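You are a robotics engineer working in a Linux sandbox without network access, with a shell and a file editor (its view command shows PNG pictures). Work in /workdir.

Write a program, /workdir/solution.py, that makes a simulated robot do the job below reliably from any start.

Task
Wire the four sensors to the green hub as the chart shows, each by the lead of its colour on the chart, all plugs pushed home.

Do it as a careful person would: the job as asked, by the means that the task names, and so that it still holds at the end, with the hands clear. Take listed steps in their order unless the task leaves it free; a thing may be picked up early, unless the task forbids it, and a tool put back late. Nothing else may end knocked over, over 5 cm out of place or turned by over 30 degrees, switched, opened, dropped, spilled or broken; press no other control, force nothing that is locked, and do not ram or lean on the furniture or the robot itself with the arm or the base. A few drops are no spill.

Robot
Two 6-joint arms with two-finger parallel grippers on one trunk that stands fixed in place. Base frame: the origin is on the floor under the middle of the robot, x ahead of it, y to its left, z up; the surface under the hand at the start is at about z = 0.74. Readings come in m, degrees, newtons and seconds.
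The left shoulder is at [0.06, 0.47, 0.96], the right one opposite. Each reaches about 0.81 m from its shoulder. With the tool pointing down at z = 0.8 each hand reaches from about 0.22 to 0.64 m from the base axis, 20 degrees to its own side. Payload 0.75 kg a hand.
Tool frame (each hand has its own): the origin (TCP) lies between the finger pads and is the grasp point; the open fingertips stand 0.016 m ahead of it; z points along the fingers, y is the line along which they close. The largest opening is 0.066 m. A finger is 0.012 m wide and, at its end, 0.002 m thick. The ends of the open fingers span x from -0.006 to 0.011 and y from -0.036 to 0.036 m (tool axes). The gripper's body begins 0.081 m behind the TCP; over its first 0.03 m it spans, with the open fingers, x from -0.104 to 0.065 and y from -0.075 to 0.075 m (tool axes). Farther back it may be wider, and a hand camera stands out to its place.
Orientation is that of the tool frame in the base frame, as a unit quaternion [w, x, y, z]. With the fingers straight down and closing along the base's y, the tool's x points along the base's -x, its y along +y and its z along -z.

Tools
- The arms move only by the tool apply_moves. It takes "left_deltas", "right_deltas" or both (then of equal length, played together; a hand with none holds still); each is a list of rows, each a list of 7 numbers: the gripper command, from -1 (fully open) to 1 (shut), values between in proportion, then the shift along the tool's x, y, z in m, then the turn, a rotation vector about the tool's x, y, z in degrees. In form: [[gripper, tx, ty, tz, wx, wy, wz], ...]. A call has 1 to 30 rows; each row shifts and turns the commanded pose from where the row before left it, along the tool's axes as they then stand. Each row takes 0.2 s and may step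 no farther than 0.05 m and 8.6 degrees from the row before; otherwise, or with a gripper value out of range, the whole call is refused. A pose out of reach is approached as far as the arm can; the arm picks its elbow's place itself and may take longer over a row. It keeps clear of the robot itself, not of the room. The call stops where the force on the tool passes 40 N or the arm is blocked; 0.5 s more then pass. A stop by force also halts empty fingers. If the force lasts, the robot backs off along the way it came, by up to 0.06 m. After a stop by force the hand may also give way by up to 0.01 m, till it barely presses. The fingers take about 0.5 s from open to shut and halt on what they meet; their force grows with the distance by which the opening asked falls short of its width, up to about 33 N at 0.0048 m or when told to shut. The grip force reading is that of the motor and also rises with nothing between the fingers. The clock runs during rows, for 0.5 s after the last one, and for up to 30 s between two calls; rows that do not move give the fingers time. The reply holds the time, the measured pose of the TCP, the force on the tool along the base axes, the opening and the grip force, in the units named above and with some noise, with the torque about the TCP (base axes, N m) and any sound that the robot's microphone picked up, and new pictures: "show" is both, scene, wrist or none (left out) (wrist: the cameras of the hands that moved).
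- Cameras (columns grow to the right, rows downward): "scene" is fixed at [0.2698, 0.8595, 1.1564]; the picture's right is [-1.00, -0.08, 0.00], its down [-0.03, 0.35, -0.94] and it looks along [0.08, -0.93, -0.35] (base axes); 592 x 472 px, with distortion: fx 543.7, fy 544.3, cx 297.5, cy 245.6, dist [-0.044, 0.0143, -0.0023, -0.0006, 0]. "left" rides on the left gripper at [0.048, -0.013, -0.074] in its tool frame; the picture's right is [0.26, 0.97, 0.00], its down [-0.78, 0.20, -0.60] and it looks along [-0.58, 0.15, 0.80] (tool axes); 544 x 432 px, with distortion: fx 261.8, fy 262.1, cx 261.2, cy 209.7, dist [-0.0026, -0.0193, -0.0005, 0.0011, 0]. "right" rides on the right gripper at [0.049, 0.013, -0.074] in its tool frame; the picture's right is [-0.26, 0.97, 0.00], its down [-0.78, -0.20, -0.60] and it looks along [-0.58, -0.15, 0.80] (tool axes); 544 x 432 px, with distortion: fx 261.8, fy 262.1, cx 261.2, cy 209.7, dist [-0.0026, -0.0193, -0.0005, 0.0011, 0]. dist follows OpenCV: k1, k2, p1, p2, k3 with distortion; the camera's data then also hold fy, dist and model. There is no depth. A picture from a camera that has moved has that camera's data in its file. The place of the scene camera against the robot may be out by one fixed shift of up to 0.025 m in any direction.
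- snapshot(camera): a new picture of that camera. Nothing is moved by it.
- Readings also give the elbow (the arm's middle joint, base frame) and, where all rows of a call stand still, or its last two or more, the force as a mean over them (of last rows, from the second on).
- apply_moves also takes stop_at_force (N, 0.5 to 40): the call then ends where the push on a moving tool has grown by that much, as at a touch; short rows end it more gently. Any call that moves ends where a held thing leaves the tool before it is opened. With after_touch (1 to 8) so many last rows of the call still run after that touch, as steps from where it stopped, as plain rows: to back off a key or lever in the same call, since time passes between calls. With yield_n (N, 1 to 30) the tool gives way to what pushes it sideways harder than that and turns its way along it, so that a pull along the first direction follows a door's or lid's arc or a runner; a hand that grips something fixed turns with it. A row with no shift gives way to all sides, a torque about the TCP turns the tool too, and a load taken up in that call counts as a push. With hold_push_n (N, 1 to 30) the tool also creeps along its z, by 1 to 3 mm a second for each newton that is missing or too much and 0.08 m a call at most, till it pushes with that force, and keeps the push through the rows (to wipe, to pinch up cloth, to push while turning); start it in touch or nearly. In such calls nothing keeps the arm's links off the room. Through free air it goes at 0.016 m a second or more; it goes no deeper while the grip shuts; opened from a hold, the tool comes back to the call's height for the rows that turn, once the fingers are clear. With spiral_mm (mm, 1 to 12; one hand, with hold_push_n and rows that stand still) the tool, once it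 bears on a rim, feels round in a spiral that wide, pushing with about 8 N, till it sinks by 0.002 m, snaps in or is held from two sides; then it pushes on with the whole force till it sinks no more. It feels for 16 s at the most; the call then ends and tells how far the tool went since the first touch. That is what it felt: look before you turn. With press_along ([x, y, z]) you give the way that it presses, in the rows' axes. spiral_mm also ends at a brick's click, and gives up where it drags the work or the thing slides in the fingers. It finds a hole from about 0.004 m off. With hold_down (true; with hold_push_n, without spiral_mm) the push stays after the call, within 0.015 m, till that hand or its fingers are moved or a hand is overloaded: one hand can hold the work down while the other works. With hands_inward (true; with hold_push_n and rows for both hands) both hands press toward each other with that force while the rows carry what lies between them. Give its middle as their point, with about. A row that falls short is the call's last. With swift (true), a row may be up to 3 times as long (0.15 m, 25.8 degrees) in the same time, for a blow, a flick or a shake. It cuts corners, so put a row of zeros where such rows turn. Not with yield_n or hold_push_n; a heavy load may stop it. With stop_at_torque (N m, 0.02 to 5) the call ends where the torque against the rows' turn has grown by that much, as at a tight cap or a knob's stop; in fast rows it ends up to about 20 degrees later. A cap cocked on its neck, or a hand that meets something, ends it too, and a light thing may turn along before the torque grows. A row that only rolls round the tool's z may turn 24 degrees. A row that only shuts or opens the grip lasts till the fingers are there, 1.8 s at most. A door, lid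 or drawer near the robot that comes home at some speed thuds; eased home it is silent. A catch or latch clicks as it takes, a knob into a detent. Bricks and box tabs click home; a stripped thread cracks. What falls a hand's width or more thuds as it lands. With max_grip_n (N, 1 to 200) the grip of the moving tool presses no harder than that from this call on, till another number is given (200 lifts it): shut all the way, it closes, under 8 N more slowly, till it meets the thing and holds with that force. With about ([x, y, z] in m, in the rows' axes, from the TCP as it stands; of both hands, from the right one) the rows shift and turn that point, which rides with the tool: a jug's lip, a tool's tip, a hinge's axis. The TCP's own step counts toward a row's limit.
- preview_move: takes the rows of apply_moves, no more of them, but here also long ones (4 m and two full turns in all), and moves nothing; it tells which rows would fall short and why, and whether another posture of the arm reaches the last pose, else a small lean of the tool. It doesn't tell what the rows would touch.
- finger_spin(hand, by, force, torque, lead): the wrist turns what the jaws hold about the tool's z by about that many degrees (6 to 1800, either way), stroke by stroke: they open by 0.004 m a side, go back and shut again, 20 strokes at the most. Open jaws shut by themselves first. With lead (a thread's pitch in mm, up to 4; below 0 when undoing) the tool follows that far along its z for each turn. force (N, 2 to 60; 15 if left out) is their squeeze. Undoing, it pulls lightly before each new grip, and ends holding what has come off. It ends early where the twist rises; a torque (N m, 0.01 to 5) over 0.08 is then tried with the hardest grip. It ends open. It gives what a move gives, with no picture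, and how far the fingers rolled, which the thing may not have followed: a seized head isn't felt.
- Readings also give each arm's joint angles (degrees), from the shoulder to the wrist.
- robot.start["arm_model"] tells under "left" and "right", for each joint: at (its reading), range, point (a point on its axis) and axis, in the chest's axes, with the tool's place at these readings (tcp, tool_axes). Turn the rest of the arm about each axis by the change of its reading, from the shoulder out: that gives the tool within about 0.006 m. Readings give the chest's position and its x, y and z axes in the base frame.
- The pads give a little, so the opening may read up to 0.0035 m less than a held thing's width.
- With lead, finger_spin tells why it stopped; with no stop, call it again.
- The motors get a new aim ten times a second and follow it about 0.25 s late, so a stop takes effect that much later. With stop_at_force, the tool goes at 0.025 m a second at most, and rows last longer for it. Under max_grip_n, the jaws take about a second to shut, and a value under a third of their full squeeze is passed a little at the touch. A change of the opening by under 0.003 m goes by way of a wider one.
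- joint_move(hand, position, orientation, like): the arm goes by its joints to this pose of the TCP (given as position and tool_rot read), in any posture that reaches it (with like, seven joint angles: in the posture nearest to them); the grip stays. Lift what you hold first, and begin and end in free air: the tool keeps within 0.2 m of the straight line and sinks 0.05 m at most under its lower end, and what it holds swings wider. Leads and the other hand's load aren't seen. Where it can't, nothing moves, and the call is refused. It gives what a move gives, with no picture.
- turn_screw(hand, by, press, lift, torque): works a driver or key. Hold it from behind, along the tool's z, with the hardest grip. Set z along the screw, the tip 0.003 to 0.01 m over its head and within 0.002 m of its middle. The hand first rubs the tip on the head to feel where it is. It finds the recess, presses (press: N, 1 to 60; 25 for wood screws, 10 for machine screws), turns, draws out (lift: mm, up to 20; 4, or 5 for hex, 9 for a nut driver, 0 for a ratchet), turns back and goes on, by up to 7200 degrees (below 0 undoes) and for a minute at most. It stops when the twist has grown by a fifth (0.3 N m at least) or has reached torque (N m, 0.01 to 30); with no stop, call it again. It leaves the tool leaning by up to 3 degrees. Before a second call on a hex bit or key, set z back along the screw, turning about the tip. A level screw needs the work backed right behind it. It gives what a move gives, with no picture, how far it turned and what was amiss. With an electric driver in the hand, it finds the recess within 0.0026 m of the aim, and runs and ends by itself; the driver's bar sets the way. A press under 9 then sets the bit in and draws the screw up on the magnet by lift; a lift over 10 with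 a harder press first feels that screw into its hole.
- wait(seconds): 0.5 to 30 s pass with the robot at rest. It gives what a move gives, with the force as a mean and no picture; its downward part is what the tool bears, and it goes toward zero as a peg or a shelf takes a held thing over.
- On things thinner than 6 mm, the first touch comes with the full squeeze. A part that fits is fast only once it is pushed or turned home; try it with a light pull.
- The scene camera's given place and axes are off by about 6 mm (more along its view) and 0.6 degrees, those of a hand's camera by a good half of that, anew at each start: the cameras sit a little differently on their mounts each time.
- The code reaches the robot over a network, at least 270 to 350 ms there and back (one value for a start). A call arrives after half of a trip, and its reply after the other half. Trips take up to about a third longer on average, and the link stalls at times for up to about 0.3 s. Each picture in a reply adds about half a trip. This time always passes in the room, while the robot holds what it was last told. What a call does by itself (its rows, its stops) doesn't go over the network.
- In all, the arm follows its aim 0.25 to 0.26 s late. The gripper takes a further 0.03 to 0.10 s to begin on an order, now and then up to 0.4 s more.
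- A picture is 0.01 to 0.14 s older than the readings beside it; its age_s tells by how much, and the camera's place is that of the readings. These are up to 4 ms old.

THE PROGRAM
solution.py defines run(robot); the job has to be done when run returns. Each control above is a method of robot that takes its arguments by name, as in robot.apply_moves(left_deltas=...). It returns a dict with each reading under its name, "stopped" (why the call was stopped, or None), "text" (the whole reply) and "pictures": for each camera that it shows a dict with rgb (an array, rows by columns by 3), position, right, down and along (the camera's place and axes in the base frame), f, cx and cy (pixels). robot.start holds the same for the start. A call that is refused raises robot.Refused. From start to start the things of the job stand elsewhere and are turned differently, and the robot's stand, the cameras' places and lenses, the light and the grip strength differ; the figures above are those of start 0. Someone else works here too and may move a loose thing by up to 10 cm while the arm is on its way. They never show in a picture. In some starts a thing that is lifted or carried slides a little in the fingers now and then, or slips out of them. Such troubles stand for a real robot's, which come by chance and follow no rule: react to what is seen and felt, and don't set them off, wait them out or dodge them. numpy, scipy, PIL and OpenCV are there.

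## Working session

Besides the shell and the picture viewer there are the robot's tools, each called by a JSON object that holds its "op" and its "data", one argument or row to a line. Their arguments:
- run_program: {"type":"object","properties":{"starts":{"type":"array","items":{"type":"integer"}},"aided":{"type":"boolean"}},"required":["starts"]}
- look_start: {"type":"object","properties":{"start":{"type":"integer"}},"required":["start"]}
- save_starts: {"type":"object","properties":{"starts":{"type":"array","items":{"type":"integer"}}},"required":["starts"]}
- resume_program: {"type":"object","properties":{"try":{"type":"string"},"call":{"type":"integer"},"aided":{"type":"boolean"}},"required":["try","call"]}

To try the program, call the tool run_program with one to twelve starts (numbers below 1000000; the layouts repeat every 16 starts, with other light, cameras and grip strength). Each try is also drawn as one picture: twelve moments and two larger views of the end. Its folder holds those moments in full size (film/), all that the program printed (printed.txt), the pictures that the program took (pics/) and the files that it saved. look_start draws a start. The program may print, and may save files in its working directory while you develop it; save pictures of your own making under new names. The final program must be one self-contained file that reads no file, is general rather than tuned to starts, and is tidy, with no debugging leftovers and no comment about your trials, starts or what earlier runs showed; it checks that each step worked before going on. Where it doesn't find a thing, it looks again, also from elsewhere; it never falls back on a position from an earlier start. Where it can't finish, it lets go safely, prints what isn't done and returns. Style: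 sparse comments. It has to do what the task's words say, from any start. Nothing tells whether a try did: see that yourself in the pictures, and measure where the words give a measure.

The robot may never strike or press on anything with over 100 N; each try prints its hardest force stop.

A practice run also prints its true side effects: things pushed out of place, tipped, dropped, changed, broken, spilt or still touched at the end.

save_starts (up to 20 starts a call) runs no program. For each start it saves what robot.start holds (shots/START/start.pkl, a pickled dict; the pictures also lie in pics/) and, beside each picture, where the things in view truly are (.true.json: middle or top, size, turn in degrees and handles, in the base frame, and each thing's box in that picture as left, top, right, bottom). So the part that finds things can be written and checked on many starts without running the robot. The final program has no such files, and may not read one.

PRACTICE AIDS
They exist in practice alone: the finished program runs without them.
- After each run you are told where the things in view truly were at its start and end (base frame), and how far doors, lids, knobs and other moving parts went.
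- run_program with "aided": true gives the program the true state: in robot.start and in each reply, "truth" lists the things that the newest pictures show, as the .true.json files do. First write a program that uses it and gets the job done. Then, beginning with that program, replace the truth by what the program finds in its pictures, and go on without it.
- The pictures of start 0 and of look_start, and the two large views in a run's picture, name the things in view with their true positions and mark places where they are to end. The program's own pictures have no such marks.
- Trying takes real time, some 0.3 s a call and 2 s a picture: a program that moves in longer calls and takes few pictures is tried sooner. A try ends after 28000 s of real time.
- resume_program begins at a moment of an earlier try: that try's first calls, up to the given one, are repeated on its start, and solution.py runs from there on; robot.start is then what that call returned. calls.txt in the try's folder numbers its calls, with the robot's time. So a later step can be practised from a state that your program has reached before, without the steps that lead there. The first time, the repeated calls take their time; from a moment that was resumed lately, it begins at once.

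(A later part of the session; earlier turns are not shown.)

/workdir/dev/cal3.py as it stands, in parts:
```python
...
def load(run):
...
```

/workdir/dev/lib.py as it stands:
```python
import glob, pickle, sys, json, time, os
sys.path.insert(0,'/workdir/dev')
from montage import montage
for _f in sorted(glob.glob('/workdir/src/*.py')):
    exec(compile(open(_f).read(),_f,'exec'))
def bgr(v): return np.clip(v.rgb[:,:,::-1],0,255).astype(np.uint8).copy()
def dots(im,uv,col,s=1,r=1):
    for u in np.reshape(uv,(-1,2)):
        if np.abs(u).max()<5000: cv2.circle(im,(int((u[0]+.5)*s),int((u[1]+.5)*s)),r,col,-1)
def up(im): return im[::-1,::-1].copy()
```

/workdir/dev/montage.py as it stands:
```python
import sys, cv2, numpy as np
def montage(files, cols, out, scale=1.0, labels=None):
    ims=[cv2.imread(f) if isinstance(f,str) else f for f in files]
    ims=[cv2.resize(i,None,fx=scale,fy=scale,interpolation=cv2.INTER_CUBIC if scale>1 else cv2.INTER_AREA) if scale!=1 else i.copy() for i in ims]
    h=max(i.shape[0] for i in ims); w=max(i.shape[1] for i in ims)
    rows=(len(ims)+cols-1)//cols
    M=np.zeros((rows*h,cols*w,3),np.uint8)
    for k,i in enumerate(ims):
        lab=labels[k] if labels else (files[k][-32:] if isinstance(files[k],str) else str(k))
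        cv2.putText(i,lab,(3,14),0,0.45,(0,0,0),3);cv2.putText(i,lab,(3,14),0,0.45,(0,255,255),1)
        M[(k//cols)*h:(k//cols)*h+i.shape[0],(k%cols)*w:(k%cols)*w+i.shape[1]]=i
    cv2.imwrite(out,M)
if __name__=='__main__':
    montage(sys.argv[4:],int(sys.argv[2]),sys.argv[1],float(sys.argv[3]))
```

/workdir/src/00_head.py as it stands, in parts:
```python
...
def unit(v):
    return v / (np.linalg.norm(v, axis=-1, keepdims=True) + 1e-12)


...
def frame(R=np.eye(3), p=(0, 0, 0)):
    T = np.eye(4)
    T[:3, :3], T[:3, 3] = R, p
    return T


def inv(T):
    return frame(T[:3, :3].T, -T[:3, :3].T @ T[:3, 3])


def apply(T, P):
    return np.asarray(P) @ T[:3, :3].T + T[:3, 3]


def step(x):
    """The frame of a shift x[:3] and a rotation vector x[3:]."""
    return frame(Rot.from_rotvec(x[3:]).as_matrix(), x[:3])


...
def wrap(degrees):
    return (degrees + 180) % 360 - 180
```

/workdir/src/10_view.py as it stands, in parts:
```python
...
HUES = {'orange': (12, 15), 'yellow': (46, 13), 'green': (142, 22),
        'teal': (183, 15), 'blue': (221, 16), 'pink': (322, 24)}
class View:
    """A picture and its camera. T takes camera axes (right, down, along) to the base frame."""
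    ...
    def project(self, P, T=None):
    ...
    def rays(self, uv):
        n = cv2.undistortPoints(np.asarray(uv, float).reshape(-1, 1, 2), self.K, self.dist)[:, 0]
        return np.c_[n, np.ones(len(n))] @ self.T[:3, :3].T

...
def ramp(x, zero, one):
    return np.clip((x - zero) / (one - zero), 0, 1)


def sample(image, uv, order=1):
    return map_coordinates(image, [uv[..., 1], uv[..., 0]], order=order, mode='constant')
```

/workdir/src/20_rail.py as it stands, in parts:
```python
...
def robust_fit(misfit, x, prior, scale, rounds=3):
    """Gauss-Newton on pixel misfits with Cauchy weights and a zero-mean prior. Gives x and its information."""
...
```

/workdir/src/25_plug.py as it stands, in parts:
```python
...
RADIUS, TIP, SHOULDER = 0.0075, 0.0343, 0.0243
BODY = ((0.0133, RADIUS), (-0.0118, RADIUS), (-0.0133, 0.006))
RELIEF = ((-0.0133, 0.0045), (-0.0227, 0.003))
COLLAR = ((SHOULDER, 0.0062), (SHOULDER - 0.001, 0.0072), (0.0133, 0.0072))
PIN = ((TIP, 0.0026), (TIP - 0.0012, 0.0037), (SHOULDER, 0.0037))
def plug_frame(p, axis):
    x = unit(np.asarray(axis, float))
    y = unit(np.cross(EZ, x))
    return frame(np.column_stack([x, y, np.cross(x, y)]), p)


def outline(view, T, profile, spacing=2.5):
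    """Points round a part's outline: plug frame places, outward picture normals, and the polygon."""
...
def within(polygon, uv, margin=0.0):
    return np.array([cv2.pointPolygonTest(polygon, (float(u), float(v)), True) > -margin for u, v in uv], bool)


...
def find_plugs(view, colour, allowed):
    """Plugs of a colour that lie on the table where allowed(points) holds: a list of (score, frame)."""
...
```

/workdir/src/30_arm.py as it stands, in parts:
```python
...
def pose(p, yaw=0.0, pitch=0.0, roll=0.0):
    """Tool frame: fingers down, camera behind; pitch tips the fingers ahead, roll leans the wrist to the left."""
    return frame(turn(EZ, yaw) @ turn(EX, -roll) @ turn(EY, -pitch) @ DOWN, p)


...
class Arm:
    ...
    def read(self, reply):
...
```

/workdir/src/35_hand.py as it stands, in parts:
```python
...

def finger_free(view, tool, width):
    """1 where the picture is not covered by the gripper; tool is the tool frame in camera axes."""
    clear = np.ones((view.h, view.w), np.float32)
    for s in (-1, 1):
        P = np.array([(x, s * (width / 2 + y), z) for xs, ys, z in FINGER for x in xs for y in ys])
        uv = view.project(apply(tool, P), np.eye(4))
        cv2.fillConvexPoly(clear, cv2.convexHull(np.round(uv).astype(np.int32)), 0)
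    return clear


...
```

```bash
cd /workdir && cat > /tmp/a.py <<'E'
exec(open('/workdir/dev/lib.py').read())
class Rb: pass
np.set_printoptions(precision=2,suppress=True,linewidth=150)
data=[]
for s in range(16):
    st=pickle.load(open(f'shots/{s}/start.pkl','rb'))
    r=Rb(); r.start=st
    for side in ('left','right'):
        a=Arm(r,side); v=View(st['pictures'][side])
        data.append((s,side,a.mount,a.width,v))
def pts(m,w,s):
    A,B,D,E=np.c_[m.reshape(4,2),[.016,.016,-.03,-.005]]
    out=[];segs=[]
    for P,Q,n,lo,hi in ((A,B,6,.2,.8),(B,D,14,.05,.9),(E,A,10,.1,.92)):
        t=np.linspace(lo,hi,n)[:,None]; out.append(P+(Q-P)*t); segs.append(np.tile(Q-P,(n,1)))
    out=np.vstack(out); segs=np.vstack(segs)
    out[:,1]=s*(out[:,1]+w/2); segs[:,1]*=s
    return out,segs
obs=[]
for s,side,M,w,v in data:
    dark=(v.hi<0.5*np.clip(v.light,100,150)).astype(np.uint8)
    dark=cv2.morphologyEx(dark,cv2.MORPH_OPEN,np.ones((5,5)))
    cs,_=cv2.findContours(dark,cv2.RETR_EXTERNAL,cv2.CHAIN_APPROX_NONE)
    L=[]
    for sg in (-1,1):
        ex=v.project(np.array([[0.003,sg*.034,0.016]]),M)[0]
        c=max([c for c in cs if np.linalg.norm(c[:,0]-ex,axis=1).min()<25],key=len,default=None)
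        p=cv2.approxPolyDP(c,2.0,True)[:,0].astype(float)
        d=np.linalg.norm(p-ex,axis=1); k=np.argsort(d)[:2]; k=k[np.argsort(p[k,1])]
        if abs(k[0]-k[1]) not in (1,len(p)-1): continue
        dk=1 if (k[1]-k[0])%len(p)==1 else -1
        A,B,D,E=p[k[0]],p[k[1]],p[(k[1]+dk)%len(p)],p[(k[0]-dk)%len(p)]
        if not(12<np.linalg.norm(A-B)<32 and np.linalg.norm(D-B)>100 and np.linalg.norm(E-A)>50): continue
        mid=(A+B+D+E)/4
        for j,(P,Q,ln) in enumerate(((A,B,None),(B,D,150),(A,E,70))):
            u=unit(Q-P); n=np.array([-u[1],u[0]]); n*=np.sign(n@(P-mid))
            ln=min(ln or 99,np.linalg.norm(Q-P))
            at=P+np.linspace(4,ln-4,8)[:,None]*u
            ts=np.arange(-4,4.01,.25); line=at[:,None]+n*ts[:,None]
            g=sample(v.hi,line+.8*n)-sample(v.hi,line-.8*n)
            ww=np.maximum(g-.7*g.max(1,keepdims=True),0)+1e-9
            e=at+n*(ww@ts/ww.sum(1))[:,None]
            v.T=np.eye(4); L.append((sg,j,unit(v.rays(e))))
    obs.append((s,side,M,w,L))
print([len(o[4]) for o in obs])
def res(m,x,o):
    s,side,M,w,L=o; T=M@step(x); r=[]
    for sg,j,R in L:
        P=np.c_[m.reshape(4,2),[.016,.016,-.03,-.005]]; P[:,1]=sg*(P[:,1]+w/2)
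        P=apply(inv(T),P); a,b=[(0,1),(1,2),(0,3)][j]
        r.append(R@unit(np.cross(P[a],P[b]))*262/0.5)
    return np.r_[np.concatenate(r) if r else [],x/np.r_[[.003]*3,[.006]*3]]
m0=np.array([.008,.0007,-.0005,.0008,-.015,.001,.015,.015])
f=lambda z:np.concatenate([res(z[:8],z[8+6*i:14+6*i],o) for i,o in enumerate(obs)])
z=least_squares(f,np.r_[m0,np.zeros(6*len(obs))],x_scale=1e-3,loss='soft_l1',max_nfev=25).x
print(z[:8]*1e3)
X=z[8:].reshape(-1,6)
for i,o in enumerate(obs): print(o[0],o[1],X[i,:3]*1e3,np.degrees(X[i,3:]),(res(z[:8],X[i],o)[:-6].std()*.5).round(2))
print(X.mean(0)*1e3,X.std(0)*1e3)
E
time python3 /tmp/a.py
```

```text
[0, 3, 0, 0, 0, 0, 0, 3, 0, 0, 0, 0, 0, 0, 3, 0, 3, 0, 0, 3, 0, 0, 0, 3, 0, 0, 0, 3, 0, 0, 0, 0]
[ 10.16  -0.21  -0.31  -0.2  -16.56   4.3   14.66   8.18]
0 left [ 0. -0.  0.] [ 0. -0.  0.] nan
0 right [0.65 0.41 3.36] [-0.01  0.09  0.12] 0.08
1 left [0. 0. 0.] [ 0. -0. -0.] nan
1 right [ 0. -0. -0.] [ 0. -0. -0.] nan
2 left [ 0. -0.  0.] [0. 0. 0.] nan
2 right [0. 0. 0.] [ 0.  0. -0.] nan
3 left [ 0. -0.  0.] [0. 0. 0.] nan
3 right [ 0.34 -0.19 -1.24] [-0.01  0.07  0.06] 0.57
4 left [ 0. -0.  0.] [-0.  0. -0.] nan
4 right [-0. -0. -0.] [-0. -0.  0.] nan
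5 left [ 0. -0. -0.] [ 0. -0. -0.] nan
5 right [-0.  0. -0.] [0. 0. 0.] nan
6 left [ 0. -0.  0.] [ 0. -0.  0.] nan
6 right [-0.  0.  0.] [-0. -0. -0.] nan
7 left [-1.86 -0.26 -1.65] [0.02 0.01 0.15] 0.07
7 right [-0. -0. -0.] [ 0.  0. -0.] nan
8 left [ 0.6  -0.26 -0.21] [-0.11 -0.1  -0.2 ] 0.08
8 right [-0.  0. -0.] [ 0. -0. -0.] nan
9 left [ 0. -0. -0.] [-0.  0. -0.] nan
9 right [ 4.03 -0.06  6.73] [ 0.05  0.06 -0.  ] 0.07
10 left [-0.  0. -0.] [ 0. -0. -0.] nan
10 right [-0.  0.  0.] [ 0. -0.  0.] nan
11 left [ 0.  0. -0.] [-0. -0. -0.] nan
11 right [-1.6  -0.27 -1.8 ] [ 0.05 -0.14 -0.2 ] 0.06
12 left [-0.  0. -0.] [-0.  0. -0.] nan
12 right [ 0. -0.  0.] [ 0. -0. -0.] nan
13 left [-0. -0.  0.] [ 0. -0.  0.] nan
13 right [ 1.87 -1.2  -0.33] [ 0.05  0.01 -0.1 ] 0.08
14 left [0. 0. 0.] [-0.  0.  0.] nan
14 right [-0.  0.  0.] [-0.  0. -0.] nan
15 left [-0. -0.  0.] [0. 0. 0.] nan
15 right [0. 0. 0.] [0. 0. 0.] nan
[ 0.13 -0.06  0.15  0.03 -0.   -0.08] [0.9  0.23 1.41 0.45 0.67 1.11]
numpy/_core/_methods.py:222: RuntimeWarning: Degrees of freedom <= 0 for slice
  ret = _var(a, axis=axis, dtype=dtype, out=out, ddof=ddof,
numpy/_core/_methods.py:180: RuntimeWarning: invalid value encountered in divide
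  arrmean = um.true_divide(arrmean, div, out=arrmean,
numpy/_core/_methods.py:214: RuntimeWarning: invalid value encountered in scalar divide
  ret = ret.dtype.type(ret / rcount)

real	0m6.411s
user	0m7.724s
sys	0m0.320s
```

```bash
cd /workdir && cat > /tmp/b.py <<'E'
exec(open('/workdir/dev/lib.py').read())
ims=[]
for s in (0,3,7):
    st=pickle.load(open(f'shots/{s}/start.pkl','rb'))
    for side in ('left','right'):
        v=View(st['pictures'][side])
        dark=(v.hi<0.5*np.clip(v.light,100,150)).astype(np.uint8)
        dark=cv2.morphologyEx(dark,cv2.MORPH_OPEN,np.ones((5,5)))
        cs,_=cv2.findContours(dark,cv2.RETR_EXTERNAL,cv2.CHAIN_APPROX_NONE)
        im=bgr(v)
        for c in cs:
            if len(c)>200:
                p=cv2.approxPolyDP(c,2.0,True); cv2.polylines(im,[p],True,(0,255,0)); dots(im,p[:,0],(0,0,255),1,2)
        ims.append(up(im))
montage(ims,3,'out/a.png')
E
python3 /tmp/b.py
```

```text
(no output)
```

View /workdir/out/a.png

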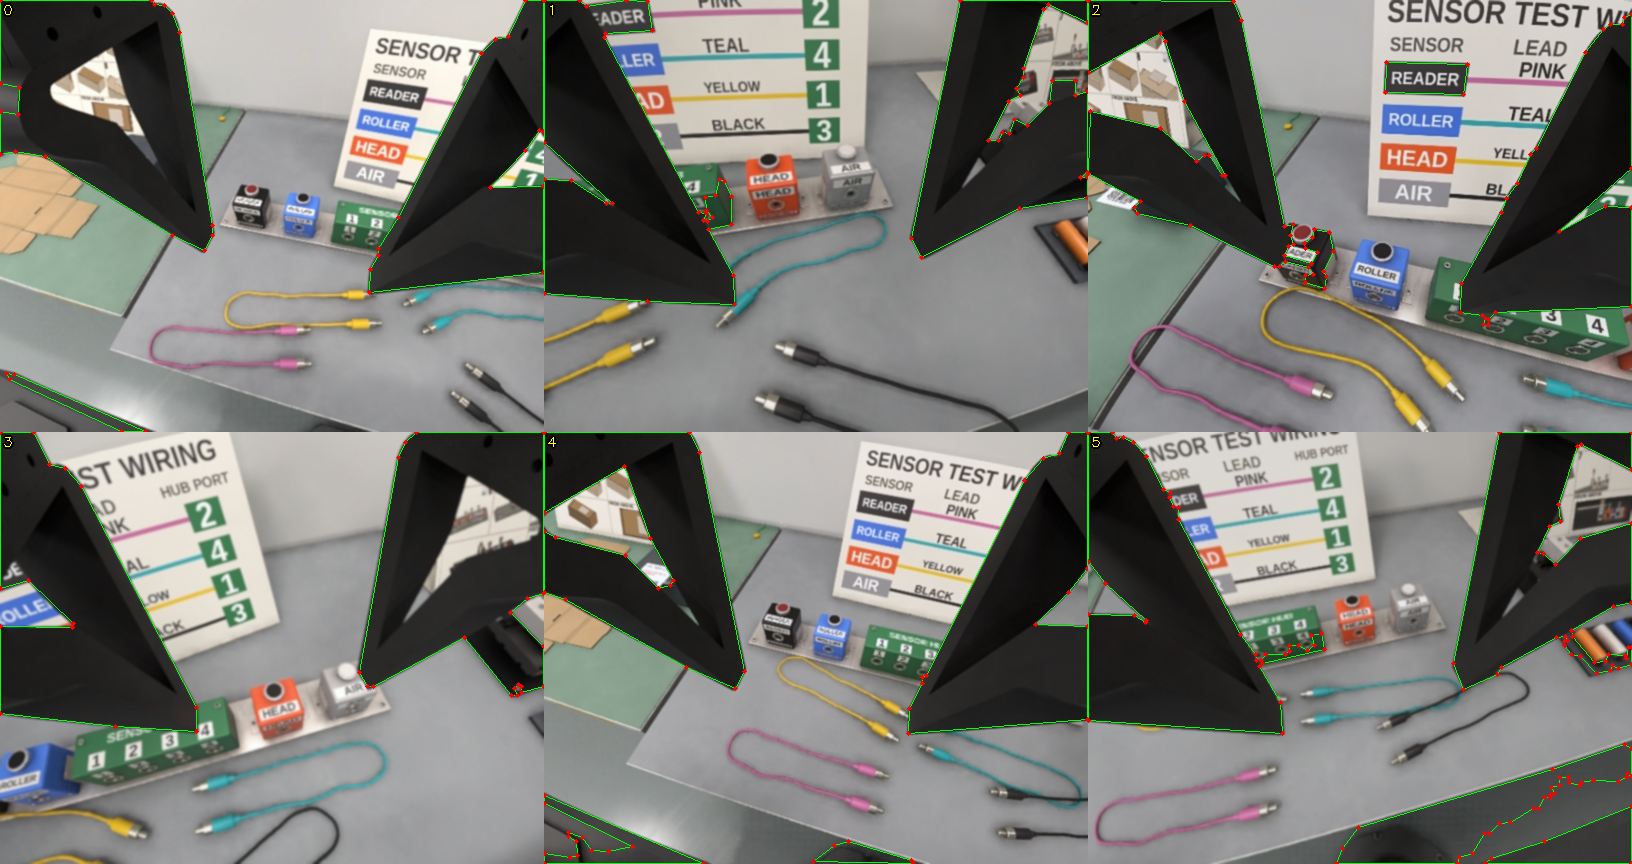

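```bash
cd /workdir && cat > src/22_fingers.py <<'E'


# ---------------------------------------------------------------- the fingers
# Tool frame points of a finger: x, distance outward from its pad, z.

FINGER_TIP = np.array([(0.0146, 0.0082, -0.005), (0.009, 0.0003, 0.016), (-0.0005, 0.0005, 0.016), (-0.0166, 0.003, -0.03)])


def finger_points(P, side, width):
    return np.asarray(P) * [1, side, 1] + [0, side * width / 2, 0]


def fit_mount(view, mount, width):
    """The camera's true place on the gripper, from the outline of the open fingertips; or None."""
    P, along = [], []
    for side in (-1, 1):
        corners = finger_points(FINGER_TIP, side, width)
        for a, b, count in zip(corners, corners[1:], (12, 6, 16)):
            P += [a + (b - a) * t for t in np.linspace(0.15, 0.85, count)]
            along += [side * unit(b - a)] * count
    P = np.array(P)
    n = unit(view.project(P + 1e-4 * np.array(along), mount) - view.project(P, mount)) @ [[0, 1], [-1, 0]]
    level = np.log(view.hi + 10)
    shifts = np.stack(np.meshgrid(*[np.arange(-0.009, 0.0091, 0.001)] * 3), -1).reshape(-1, 1, 3)
    uv = view.project(P - shifts @ mount[:3, :3].T, mount)
    score = np.clip(sample(level, uv + 2.5 * n, 0) - sample(level, uv - 2.5 * n, 0), 0, 0.7).sum(1)
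    x = np.r_[shifts[score.argmax(), 0], 0, 0, 0]
    for span in (4, 3, 2):
        at, ts = view.project(P, mount @ step(x)), np.arange(-span, span + 0.01, 0.25)
        line = at[:, None] + n[:, None] * ts[:, None]
        rise = sample(view.hi, line + n[:, None]) - sample(view.hi, line - n[:, None])
        w = np.maximum(rise - 0.7 * rise.max(1, keepdims=True), 0) + 1e-9
        e, ok = at + n * (w @ ts / w.sum(1))[:, None], rise.max(1) > 15
        x, _ = robust_fit(lambda x: ((view.project(P, mount @ step(x)) - e) * n).sum(1) * ok,
                          x, np.r_[[0.003] * 3, [0.005] * 3], span / 4)
    ok &= np.abs(((view.project(P, mount @ step(x)) - e) * n).sum(1)) < 1
    view.dbg = (e, ok, x)
    return mount @ step(x) if ok.mean() > 0.6 else None
E
cat > /tmp/a.py <<'E'
exec(open('/workdir/dev/lib.py').read())
class Rb: pass
np.set_printoptions(precision=2,suppress=True,linewidth=150)
data=[]
for s in range(16):
    st=pickle.load(open(f'shots/{s}/start.pkl','rb'))
    r=Rb(); r.start=st
    for side in ('left','right'):
        a=Arm(r,side); v=View(st['pictures'][side])
        data.append((s,side,a.mount,a.width,v))
J=np.tile(np.repeat([0,1,2],(12,6,16)),2); SG=np.repeat([-1,1],34)
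for it in range(3):
    obs=[]
    for s,side,M,w,v in data:
        T=fit_mount(v,M,w); e,ok,x=v.dbg; v.T=np.eye(4)
        obs.append((s,side,M,w,unit(v.rays(e)),ok,x))
    print([int(o[5].sum()) for o in obs])
    def res(m,x,o):
        s,side,M,w,R,ok,_=o; T=inv(M@step(x)); N=np.zeros((68,3))
        for sg in (-1,1):
            P=apply(T,finger_points(np.c_[m.reshape(4,2),FINGER_TIP[:,2]],sg,w))
            N[SG==sg]=unit(np.cross(P[:-1],P[1:]))[J[SG==sg]]
        return np.r_[((R*N).sum(1)*262/.4)*(ok if it else 1),x/np.r_[[.003]*3,[.005]*3]]
    f=lambda z:np.concatenate([res(z[:8],z[8+6*i:14+6*i],o) for i,o in enumerate(obs)])
    z=least_squares(f,np.r_[FINGER_TIP[:,:2].ravel(),np.concatenate([o[6] for o in obs])],x_scale=1e-3,loss='cauchy' if it else 'soft_l1',max_nfev=12).x
    FINGER_TIP[:,:2]=z[:8].reshape(4,2); print(z[:8]*1e3)
X=z[8:].reshape(-1,6)
for i,o in enumerate(obs): print(o[0],o[1],X[i,:3]*1e3,np.degrees(X[i,3:]),(res(z[:8],X[i],o)[:-6].std()*.4).round(2))
print(X.mean(0)*1e3,X.std(0)*1e3)
E
time python3 /tmp/a.py
```

```text
[43, 45, 43, 44, 34, 48, 41, 46, 51, 43, 39, 41, 44, 41, 43, 50, 47, 48, 49, 43, 41, 47, 46, 33, 48, 47, 44, 50, 49, 51, 42, 41]
[ 13.6    8.64   9.25  -0.18  -0.82  -0.24 -15.85   3.19]
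[67, 66, 65, 68, 58, 68, 64, 66, 64, 64, 66, 66, 66, 64, 65, 53, 67, 65, 68, 67, 63, 67, 67, 61, 68, 68, 66, 68, 68, 68, 66, 61]
[ 13.39   9.12   9.26  -0.24  -0.94  -0.34 -16.21   3.54]
[67, 68, 66, 67, 61, 68, 64, 66, 65, 64, 66, 66, 65, 64, 67, 58, 67, 66, 67, 67, 64, 67, 67, 60, 67, 68, 66, 68, 68, 68, 66, 62]
[ 13.34   9.27   9.26  -0.23  -0.94  -0.34 -16.26   3.57]
0 left [ 1.37 -0.71 -5.18] [ 0.02  0.15 -0.46] 0.1
0 right [-0.78  0.79  7.73] [0.15 0.31 0.06] 0.1
1 left [ 0.82 -0.05  4.54] [ 0.39  0.19 -0.52] 0.18
1 right [-0.9  -1.28  4.4 ] [-0.03 -0.2   0.18] 0.11
2 left [2.16 2.25 1.57] [ 0.48 -0.06  0.08] 0.16
2 right [-0.03 -1.67  1.11] [-0.07  0.28 -0.12] 0.12
3 left [1.08 3.49 5.28] [-0.05 -0.5   0.34] 0.16
3 right [-0.09  0.88 -2.09] [0.05 0.07 0.33] 0.11
4 left [-3.61 -2.52 -0.41] [0.5  0.21 0.06] 0.12
4 right [-0.56 -1.82  1.73] [0.02 0.08 0.32] 0.13
5 left [-0.13 -0.68  1.05] [-0.06 -0.17 -0.37] 0.17
5 right [ 4.17  2.98 -3.42] [0.02 0.14 0.26] 0.1
6 left [ 2.    3.94 -2.73] [-0.12  0.53  0.11] 0.15
6 right [ 2.16 -0.32 -5.13] [ 0.13 -0.02  0.58] 0.07
7 left [-1.44  0.79  0.75] [ 0.3  -0.02 -0.04] 0.16
7 right [-1.07  0.11  4.13] [0.06 0.37 0.52] 0.23
8 left [0.8  0.28 2.26] [-0.12 -0.03 -0.27] 0.13
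8 right [ 0.59 -0.87  4.64] [-0.08  0.03  0.06] 0.13
9 left [ 1.37 -2.63 -0.85] [ 0.09  0.07 -0.12] 0.17
9 right [ 2.94  0.88 10.71] [0.41 0.06 0.19] 0.09
10 left [-4.49 -1.5  -0.29] [-0.03  0.02 -0.28] 0.13
10 right [ 0.49 -0.64 -3.01] [ 0.02 -0.07  0.27] 0.12
11 left [ 0.21 -0.07  2.07] [-0.07  0.19 -0.18] 0.11
11 right [-2.31  1.72  0.23] [ 0.87  0.13 -0.04] 0.17
12 left [ 3.3   2.04 -2.09] [-0.05  0.06 -0.19] 0.09
12 right [ 0.08 -2.67 -0.04] [-0.2  -0.02  0.33] 0.14
13 left [-1.54  3.46 -1.22] [ 0.14  0.37 -0.17] 0.16
13 right [ 1.46  0.   -1.15] [0.19 0.06 0.01] 0.08
14 left [-1.52 -0.58  0.92] [-0.06 -0.05 -0.13] 0.08
14 right [-0.92 -5.15 -2.  ] [-0.21 -0.28 -0.  ] 0.13
15 left [ 0.85  2.59 -2.75] [ 0.1   0.05 -0.2 ] 0.15
15 right [ 0.07 -4.1   0.63] [ 0.24 -0.05 -0.04] 0.16
[ 0.2  -0.03  0.67  1.65  1.06  0.32] [1.83 2.14 3.5  4.01 3.42 4.6 ]
real	0m34.059s
user	0m38.864s
sys	0m1.634s
```

```bash
cd /workdir && python3 - <<'E'
import re
s=open('src/22_fingers.py').read()
s=s.replace("FINGER_TIP = np.array([(0.0146, 0.0082, -0.005), (0.009, 0.0003, 0.016), (-0.0005, 0.0005, 0.016), (-0.0166, 0.003, -0.03)])",
"""FINGER_TIP = np.array([(0.0133, 0.0093, -0.005), (0.0093, -0.0002, 0.016), (-0.0009, -0.0003, 0.016),
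                       (-0.0163, 0.0036, -0.03)])
FINGER_PARTS = (np.vstack([FINGER_TIP, [(-0.0163, 0, -0.03), (0.019, 0, -0.024), (0.019, 0.018, -0.024)]]),
                np.array([(x, y, z) for x, z in ((-0.017, -0.03), (0.021, -0.026), (-0.022, -0.068), (0.012, -0.068))
                          for y in (0, 0.036)]))""")
s=s.replace("    view.dbg = (e, ok, x)\n","")
s+='''

def finger_free(view, mount, width):
    """1 where the fingers don't cover the picture."""
    clear = np.ones((view.h, view.w), np.float32)
    for side in (-1, 1):
        for part in FINGER_PARTS:
            uv = view.project(finger_points(part, side, width), mount)
            cv2.fillConvexPoly(clear, cv2.convexHull(np.round(np.clip(uv, -2000, 2000)).astype(np.int32)), 0)
    return clear
'''
open('src/22_fingers.py','w').write(s)
s=open('src/35_hand.py').read()
s=s[:s.index('\n\ndef finger_free')]
open('src/35_hand.py','w').write(s)
E
cat > /tmp/a.py <<'E'
exec(open('/workdir/dev/lib.py').read())
class Rb: pass
st=pickle.load(open('shots/0/start.pkl','rb')); r=Rb(); r.start=st
a=Arm(r,'left'); M=fit_mount(View(st['pictures']['left']),a.mount,a.width)
vs = pickle.load(open('runs/006_start0/views.pkl','rb'))
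ims=[]
for d in [vs[2],vs[5],vs[8],vs[-1]]:
    v=View(d['pic']); c=finger_free(v,M,d['width'])
    im=(np.clip(bgr(v)/255,0,1)**0.6*255).astype(np.uint8)
    im=cv2.resize(im,None,fx=1.5,fy=1.5); c=cv2.resize(c,None,fx=1.5,fy=1.5)
    cs,_=cv2.findContours((c<.5).astype(np.uint8),cv2.RETR_LIST,cv2.CHAIN_APPROX_NONE); cv2.drawContours(im,cs,-1,(0,255,0),1)
    ims.append(up(im))
montage(ims,2,'out/a.png')
E
python3 /tmp/a.py
```

```text
(no output)
```

View /workdir/out/a.png

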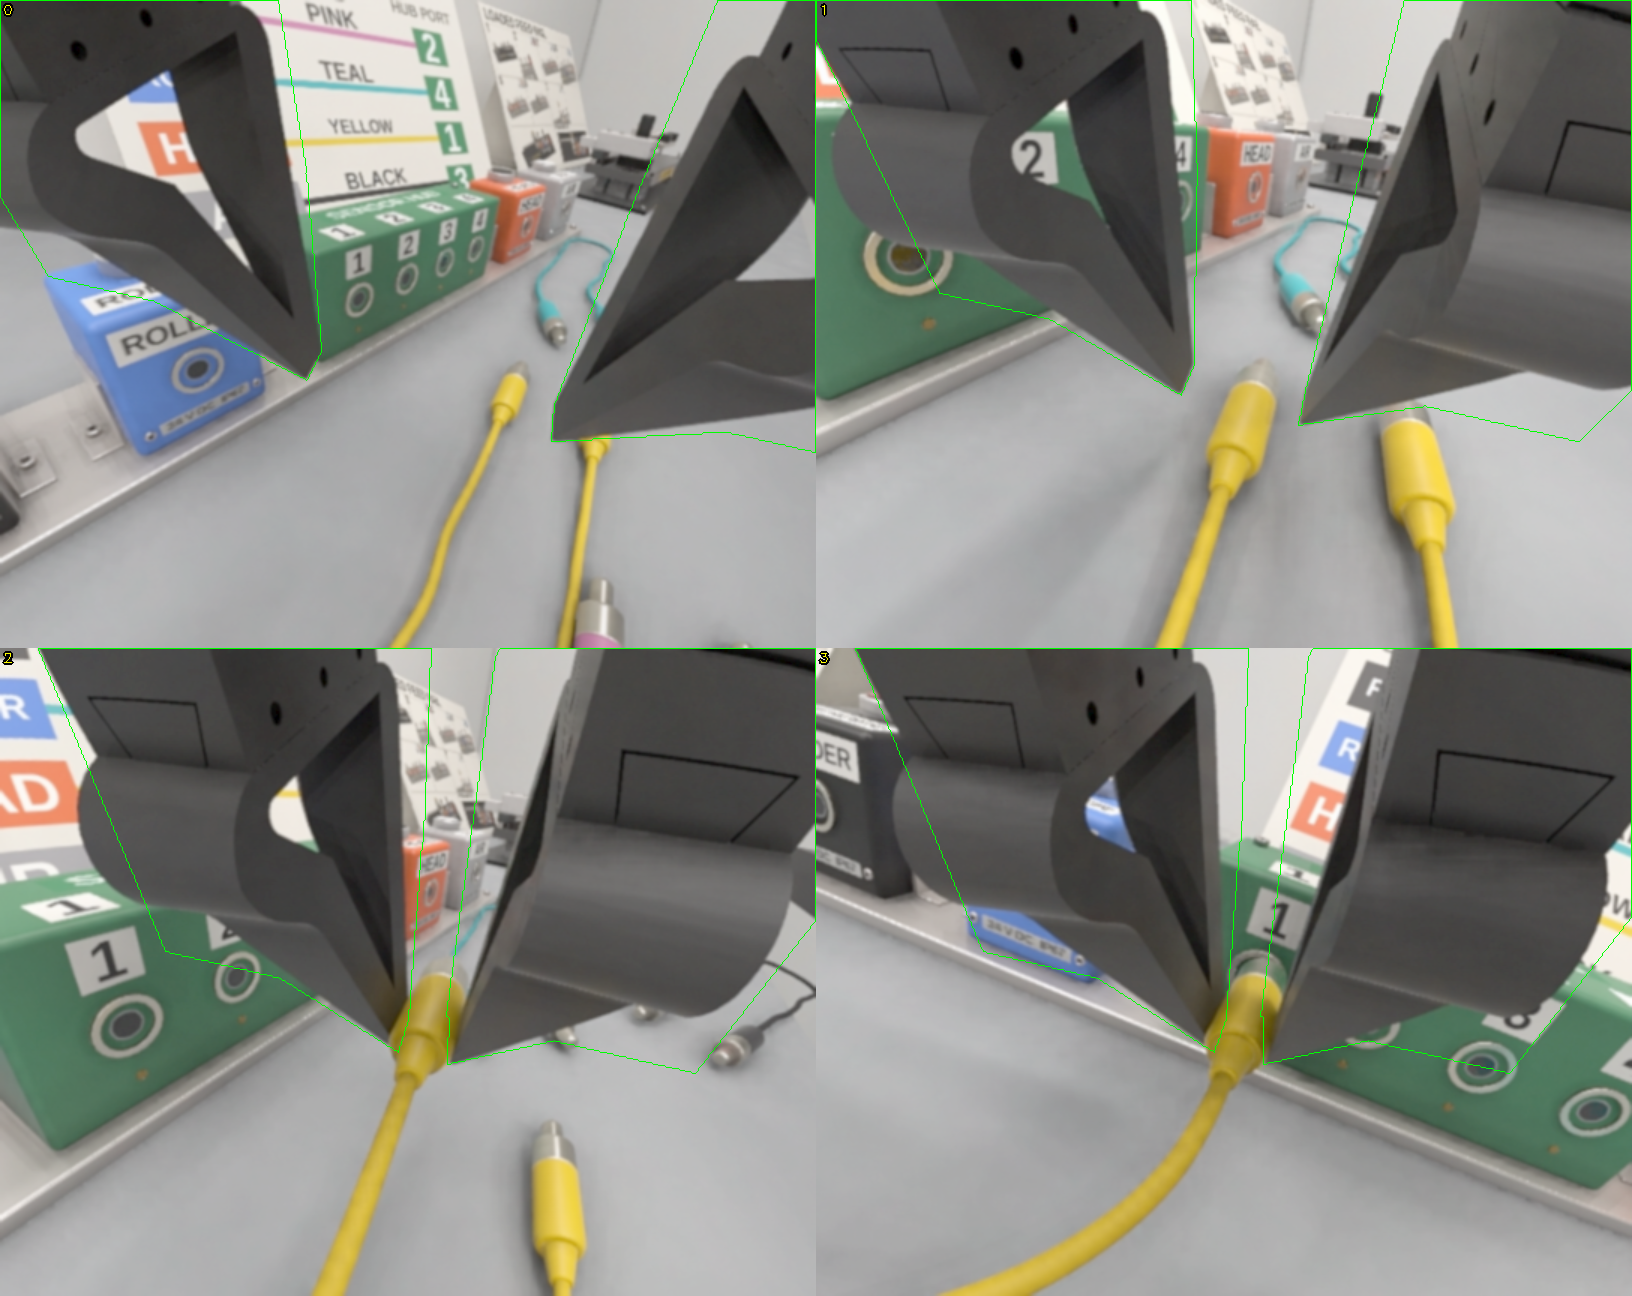

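```bash
cd /workdir && python3 - <<'E'
s=open('src/22_fingers.py').read()
a=s.index('FINGER_PARTS'); b=s.index('\n\n\ndef finger_points')
s=s[:a]+"""FINGER_PARTS = (np.vstack([FINGER_TIP, [(0.018, 0.003, -0.024), (0.018, 0.018, -0.024)]]),
                np.array([(x, y, z) for x, z in ((-0.017, -0.03), (0.018, -0.028), (0.021, -0.045), (-0.022, -0.068),
                                                 (0.012, -0.068)) for y in (0.004, 0.042)]))"""+s[b:]
open('src/22_fingers.py','w').write(s)
E
cat > /tmp/a.py <<'E'
exec(open('/workdir/dev/lib.py').read())
vs = pickle.load(open('runs/006_start0/views.pkl','rb'))
ims=[]
for d in [vs[5],vs[6],vs[8],vs[9],vs[-2],vs[-1]]:
    im=np.asarray(d['pic']['rgb'])[:,:,::-1]
    ims.append(cv2.resize(up(im)[180:310,225:335],None,fx=5,fy=5,interpolation=cv2.INTER_CUBIC))
montage(ims,3,'out/a.png')
E
python3 /tmp/a.py
```

```text
(no output)
```

View /workdir/out/a.png

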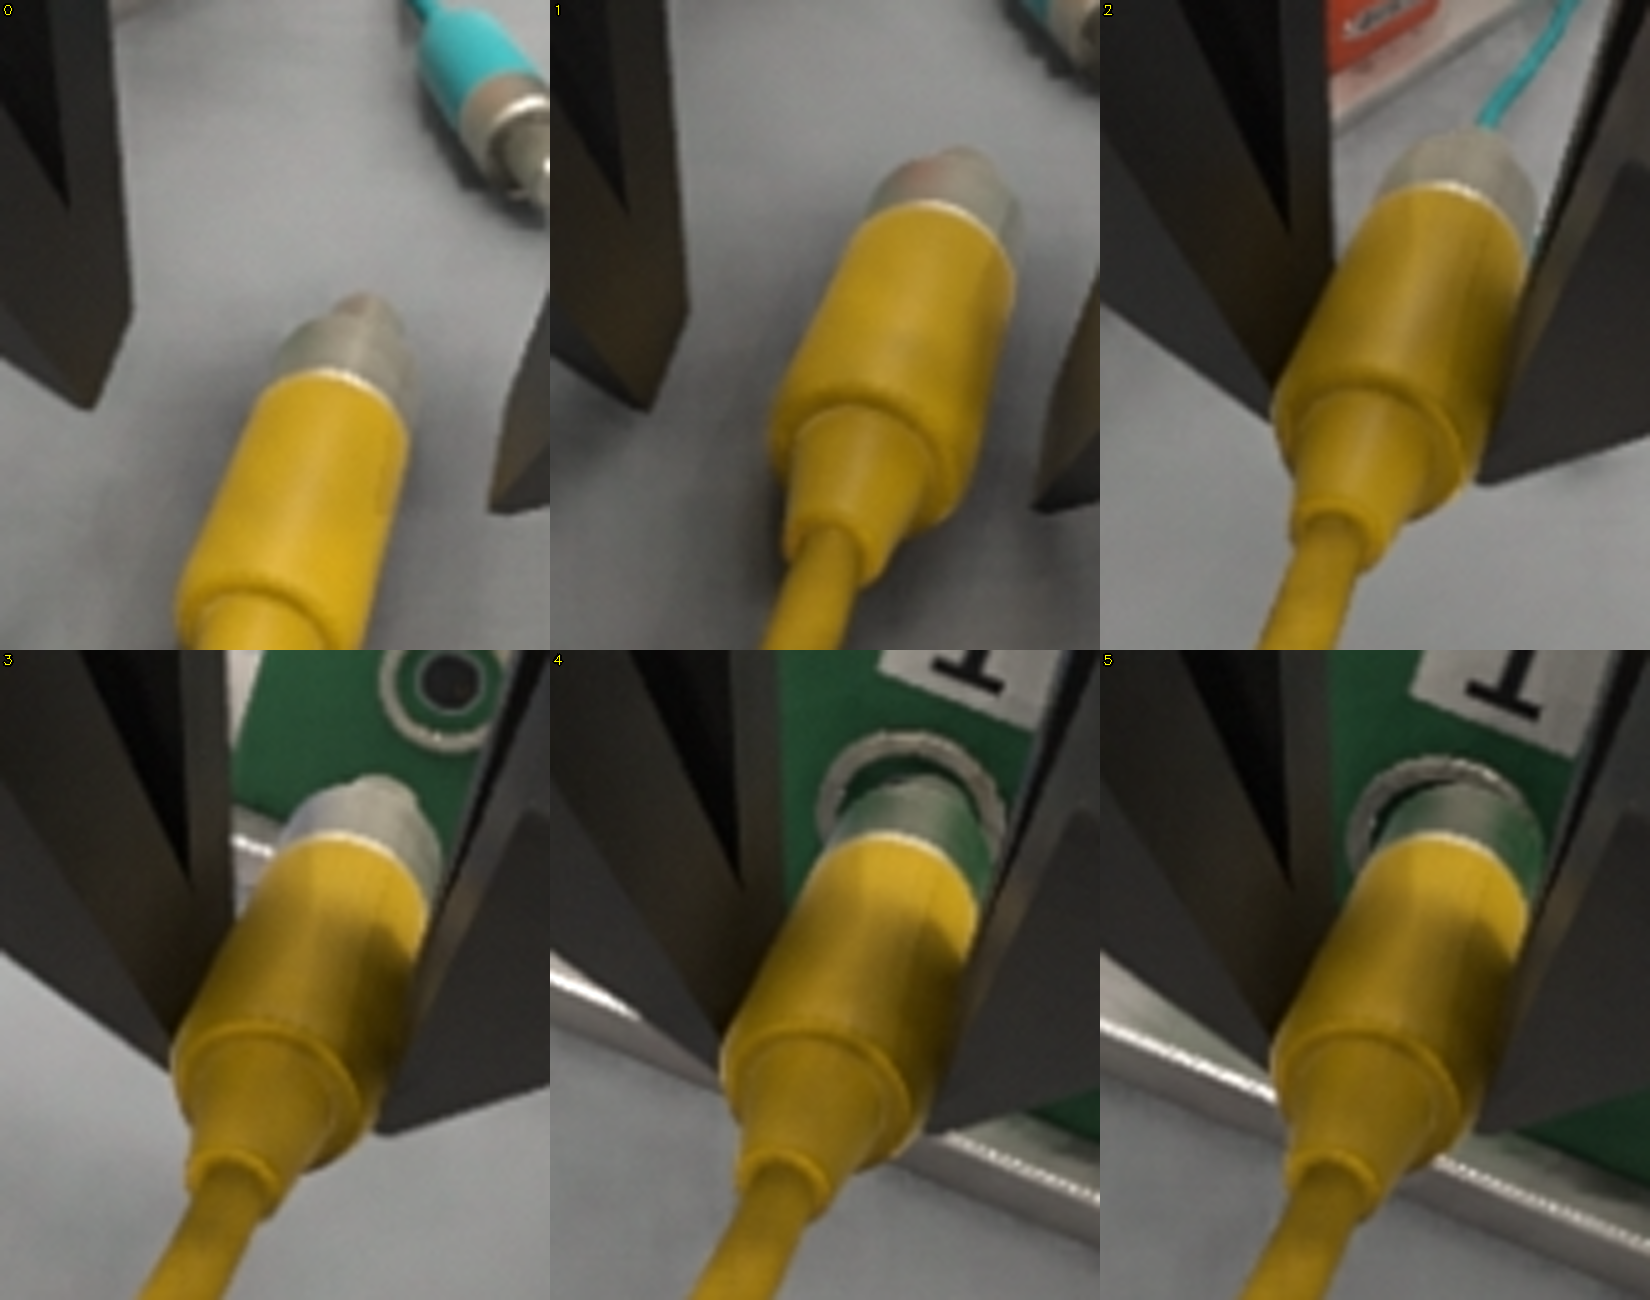

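```bash
cd /workdir && cat > /tmp/a.py <<'E'
exec(open('/workdir/dev/lib.py').read())
np.set_printoptions(precision=2,suppress=True,linewidth=150)
class Rb: pass
st=pickle.load(open('shots/0/start.pkl','rb')); r=Rb(); r.start=st
a=Arm(r,'left'); M=fit_mount(View(st['pictures']['left']),a.mount,a.width)
vs = pickle.load(open('runs/006_start0/views.pkl','rb'))
def tint(view,colour):
    return np.sqrt((view.hi-view.lo)*ramp(np.abs(wrap(view.hue-HUES[colour][0])),40,20)+10)/10
def edges(view,T,prof,span):
    image=tint(view,'yellow'); BODY,RELIEF=prof
    (Pb, nb, body), (Pr, nr, relief) = outline(view, T, BODY,2), outline(view, T, RELIEF,2)
    kb = ~within(relief, view.project(apply(T, Pb)), 1)
    cab=outline(view,T,((-.0227,.0022),(-.04,.003)))[2]
    kr = ~within(body, view.project(apply(T, Pr)), 1) & ~within(cab, view.project(apply(T, Pr)), 1)
    P, n = np.vstack([Pb[kb], Pr[kr]]), np.vstack([nb[kb], nr[kr]])
    at = view.project(apply(T, P)); ts = np.arange(-span, span + 0.01, 0.25)
    line = at[:, None] + n[:, None] * ts[:, None]
    g = sample(image, line - n[:, None]) - sample(image, line + n[:, None])
    w=np.maximum(g-.75*g.max(1,keepdims=True),0)+1e-9
    e=at+n*(w@ts/w.sum(1))[:,None]; ok=(g.max(1)>.15)
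    return P[ok],n[ok],e[ok]
def prof(p): return (((.0133,p[0]),(p[1],RADIUS),(-.0133,p[2])),((-.0133,p[3]),(p[4],p[5])))
def sd(view,T,pf,e):
    polys=[outline(view,T,q)[2] for q in pf]
    return np.array([max(cv2.pointPolygonTest(q,(float(u),float(v)),True) for q in polys) for u,v in e])
p=np.array([.0075,-.0118,.006,.0045,-.0227,.003])
views=[];Ts=[]
for i in (4,5,6,8,9,12):
    d=vs[i]; v=View(d['pic'])
    if i<7:
        v.T=d['T']; T=plug_frame([-.0927,.0354,.0084],[np.cos(np.radians(-80)),np.sin(np.radians(-80)),0]); v.clear=finger_free(v,M,d['width'])
        T=min(find_plugs(v,'yellow',lambda P:P[:,0]<0),key=lambda f:np.linalg.norm(f[1][:3,3]-T[:3,3]))[1]
        T=inv(v.T)@T
    else: T=inv(M)@inv(pose([0,0,0],0,25))@frame(p=[0.001,0,-.0105])
    v.T=np.eye(4); views.append(v); Ts.append(T)
pr=np.array([.004,.004,.004,1e-5,.1,.1])
for it,span in enumerate((8,6,4,3,2,2,2)):
    E=[edges(v,T,prof(p),span) for v,T in zip(views,Ts)]
    if it<4:
        for k,(v,(P,n,e)) in enumerate(zip(views,E)):
            x,_=robust_fit(lambda x:((v.project(apply(Ts[k]@step(x),P))-e)*n).sum(1),np.zeros(6),pr,span/4); Ts[k]=Ts[k]@step(x)
    else:
        def f(z):
            r=[sd(v,T@step(z[6+6*k:12+6*k]),prof(p+z[:6]),e[2])/.3 for k,(v,T,e) in enumerate(zip(views,Ts,E))]
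            return np.r_[np.concatenate(r),z[:6]/.001,z[6:]/np.tile(pr,len(Ts))]
        sc=np.r_[[.001]*6,np.tile(pr,len(Ts))]
        z=(least_squares(lambda y:f((y-1)*sc),np.ones(len(sc)),diff_step=.02,loss='cauchy',max_nfev=8).x-1)*sc
        p=p+z[:6]; Ts=[T@step(z[6+6*k:12+6*k]) for k,T in enumerate(Ts)]; print(p*1e3)
ims=[]
for i,v,T,e in zip((4,5,6,8,9,12),views,Ts,E):
    H=pose([0,0,0],0,25)@M@T; B=vs[i]['T']@T
    print(i,'hand',H[:3,3]*1e3,np.degrees(H[:3,0]),'bench',B[:3,3]*1e3,np.degrees(B[2,0]), np.median(np.abs(sd(v,T,prof(p),e[2]))))
    im=cv2.resize(np.asarray(vs[i]['pic']['rgb'])[:,:,::-1],None,fx=5,fy=5,interpolation=cv2.INTER_CUBIC)
    for q in prof(p)+(COLLAR,PIN): cv2.polylines(im,[((outline(v,T,q)[2]+.5)*5).astype(np.int32)],True,(255,0,0),1)
    dots(im,e[2],(0,0,255),5,1)
    c=(v.project(T[:3,3])*5).astype(int); ims.append(up(im[c[1]-320:c[1]+320,c[0]-270:c[0]+270]))
montage(ims,3,'out/a.png')
E
time python3 /tmp/a.py
```

```text
[  7.68 -11.54   6.36   4.76 -22.46   3.24]
[  7.7  -11.46   6.65   4.82 -22.77   3.24]
[  7.7  -11.43   6.65   4.82 -22.78   3.23]
4 hand [  2.86  -0.45 -54.42] [57.02  0.7  -5.61] bench [-92.99  35.87   9.49] -5.139709468474577 0.0615575578654167
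5 hand [  2.84  -1.29 -28.73] [57.14  0.89 -4.07] bench [-92.85  35.82   9.03] -3.687623172675764 0.06735619975714888
6 hand [  2.99  -3.2  -10.95] [57.23  0.45 -2.71] bench [-92.54  35.14   8.13] -1.9073971425015688 0.11038219064847513
8 hand [ 1.78 -0.01 -9.26] [57.18  1.72 -3.13] bench [-92.66  37.46  68.62] -2.2416186497946478 0.10199092728834752
9 hand [ 2.14  0.05 -9.62] [57.24  0.95 -2.44] bench [-104.97   64.54   51.34] -0.7325000715402165 0.13305656584380005
12 hand [ 2.23  0.11 -9.63] [57.26  0.85 -1.69] bench [-48.78  60.95  51.05] 0.02153735206361664 0.14153177983229248
real	0m4.082s
user	0m5.832s
sys	0m0.164s
```

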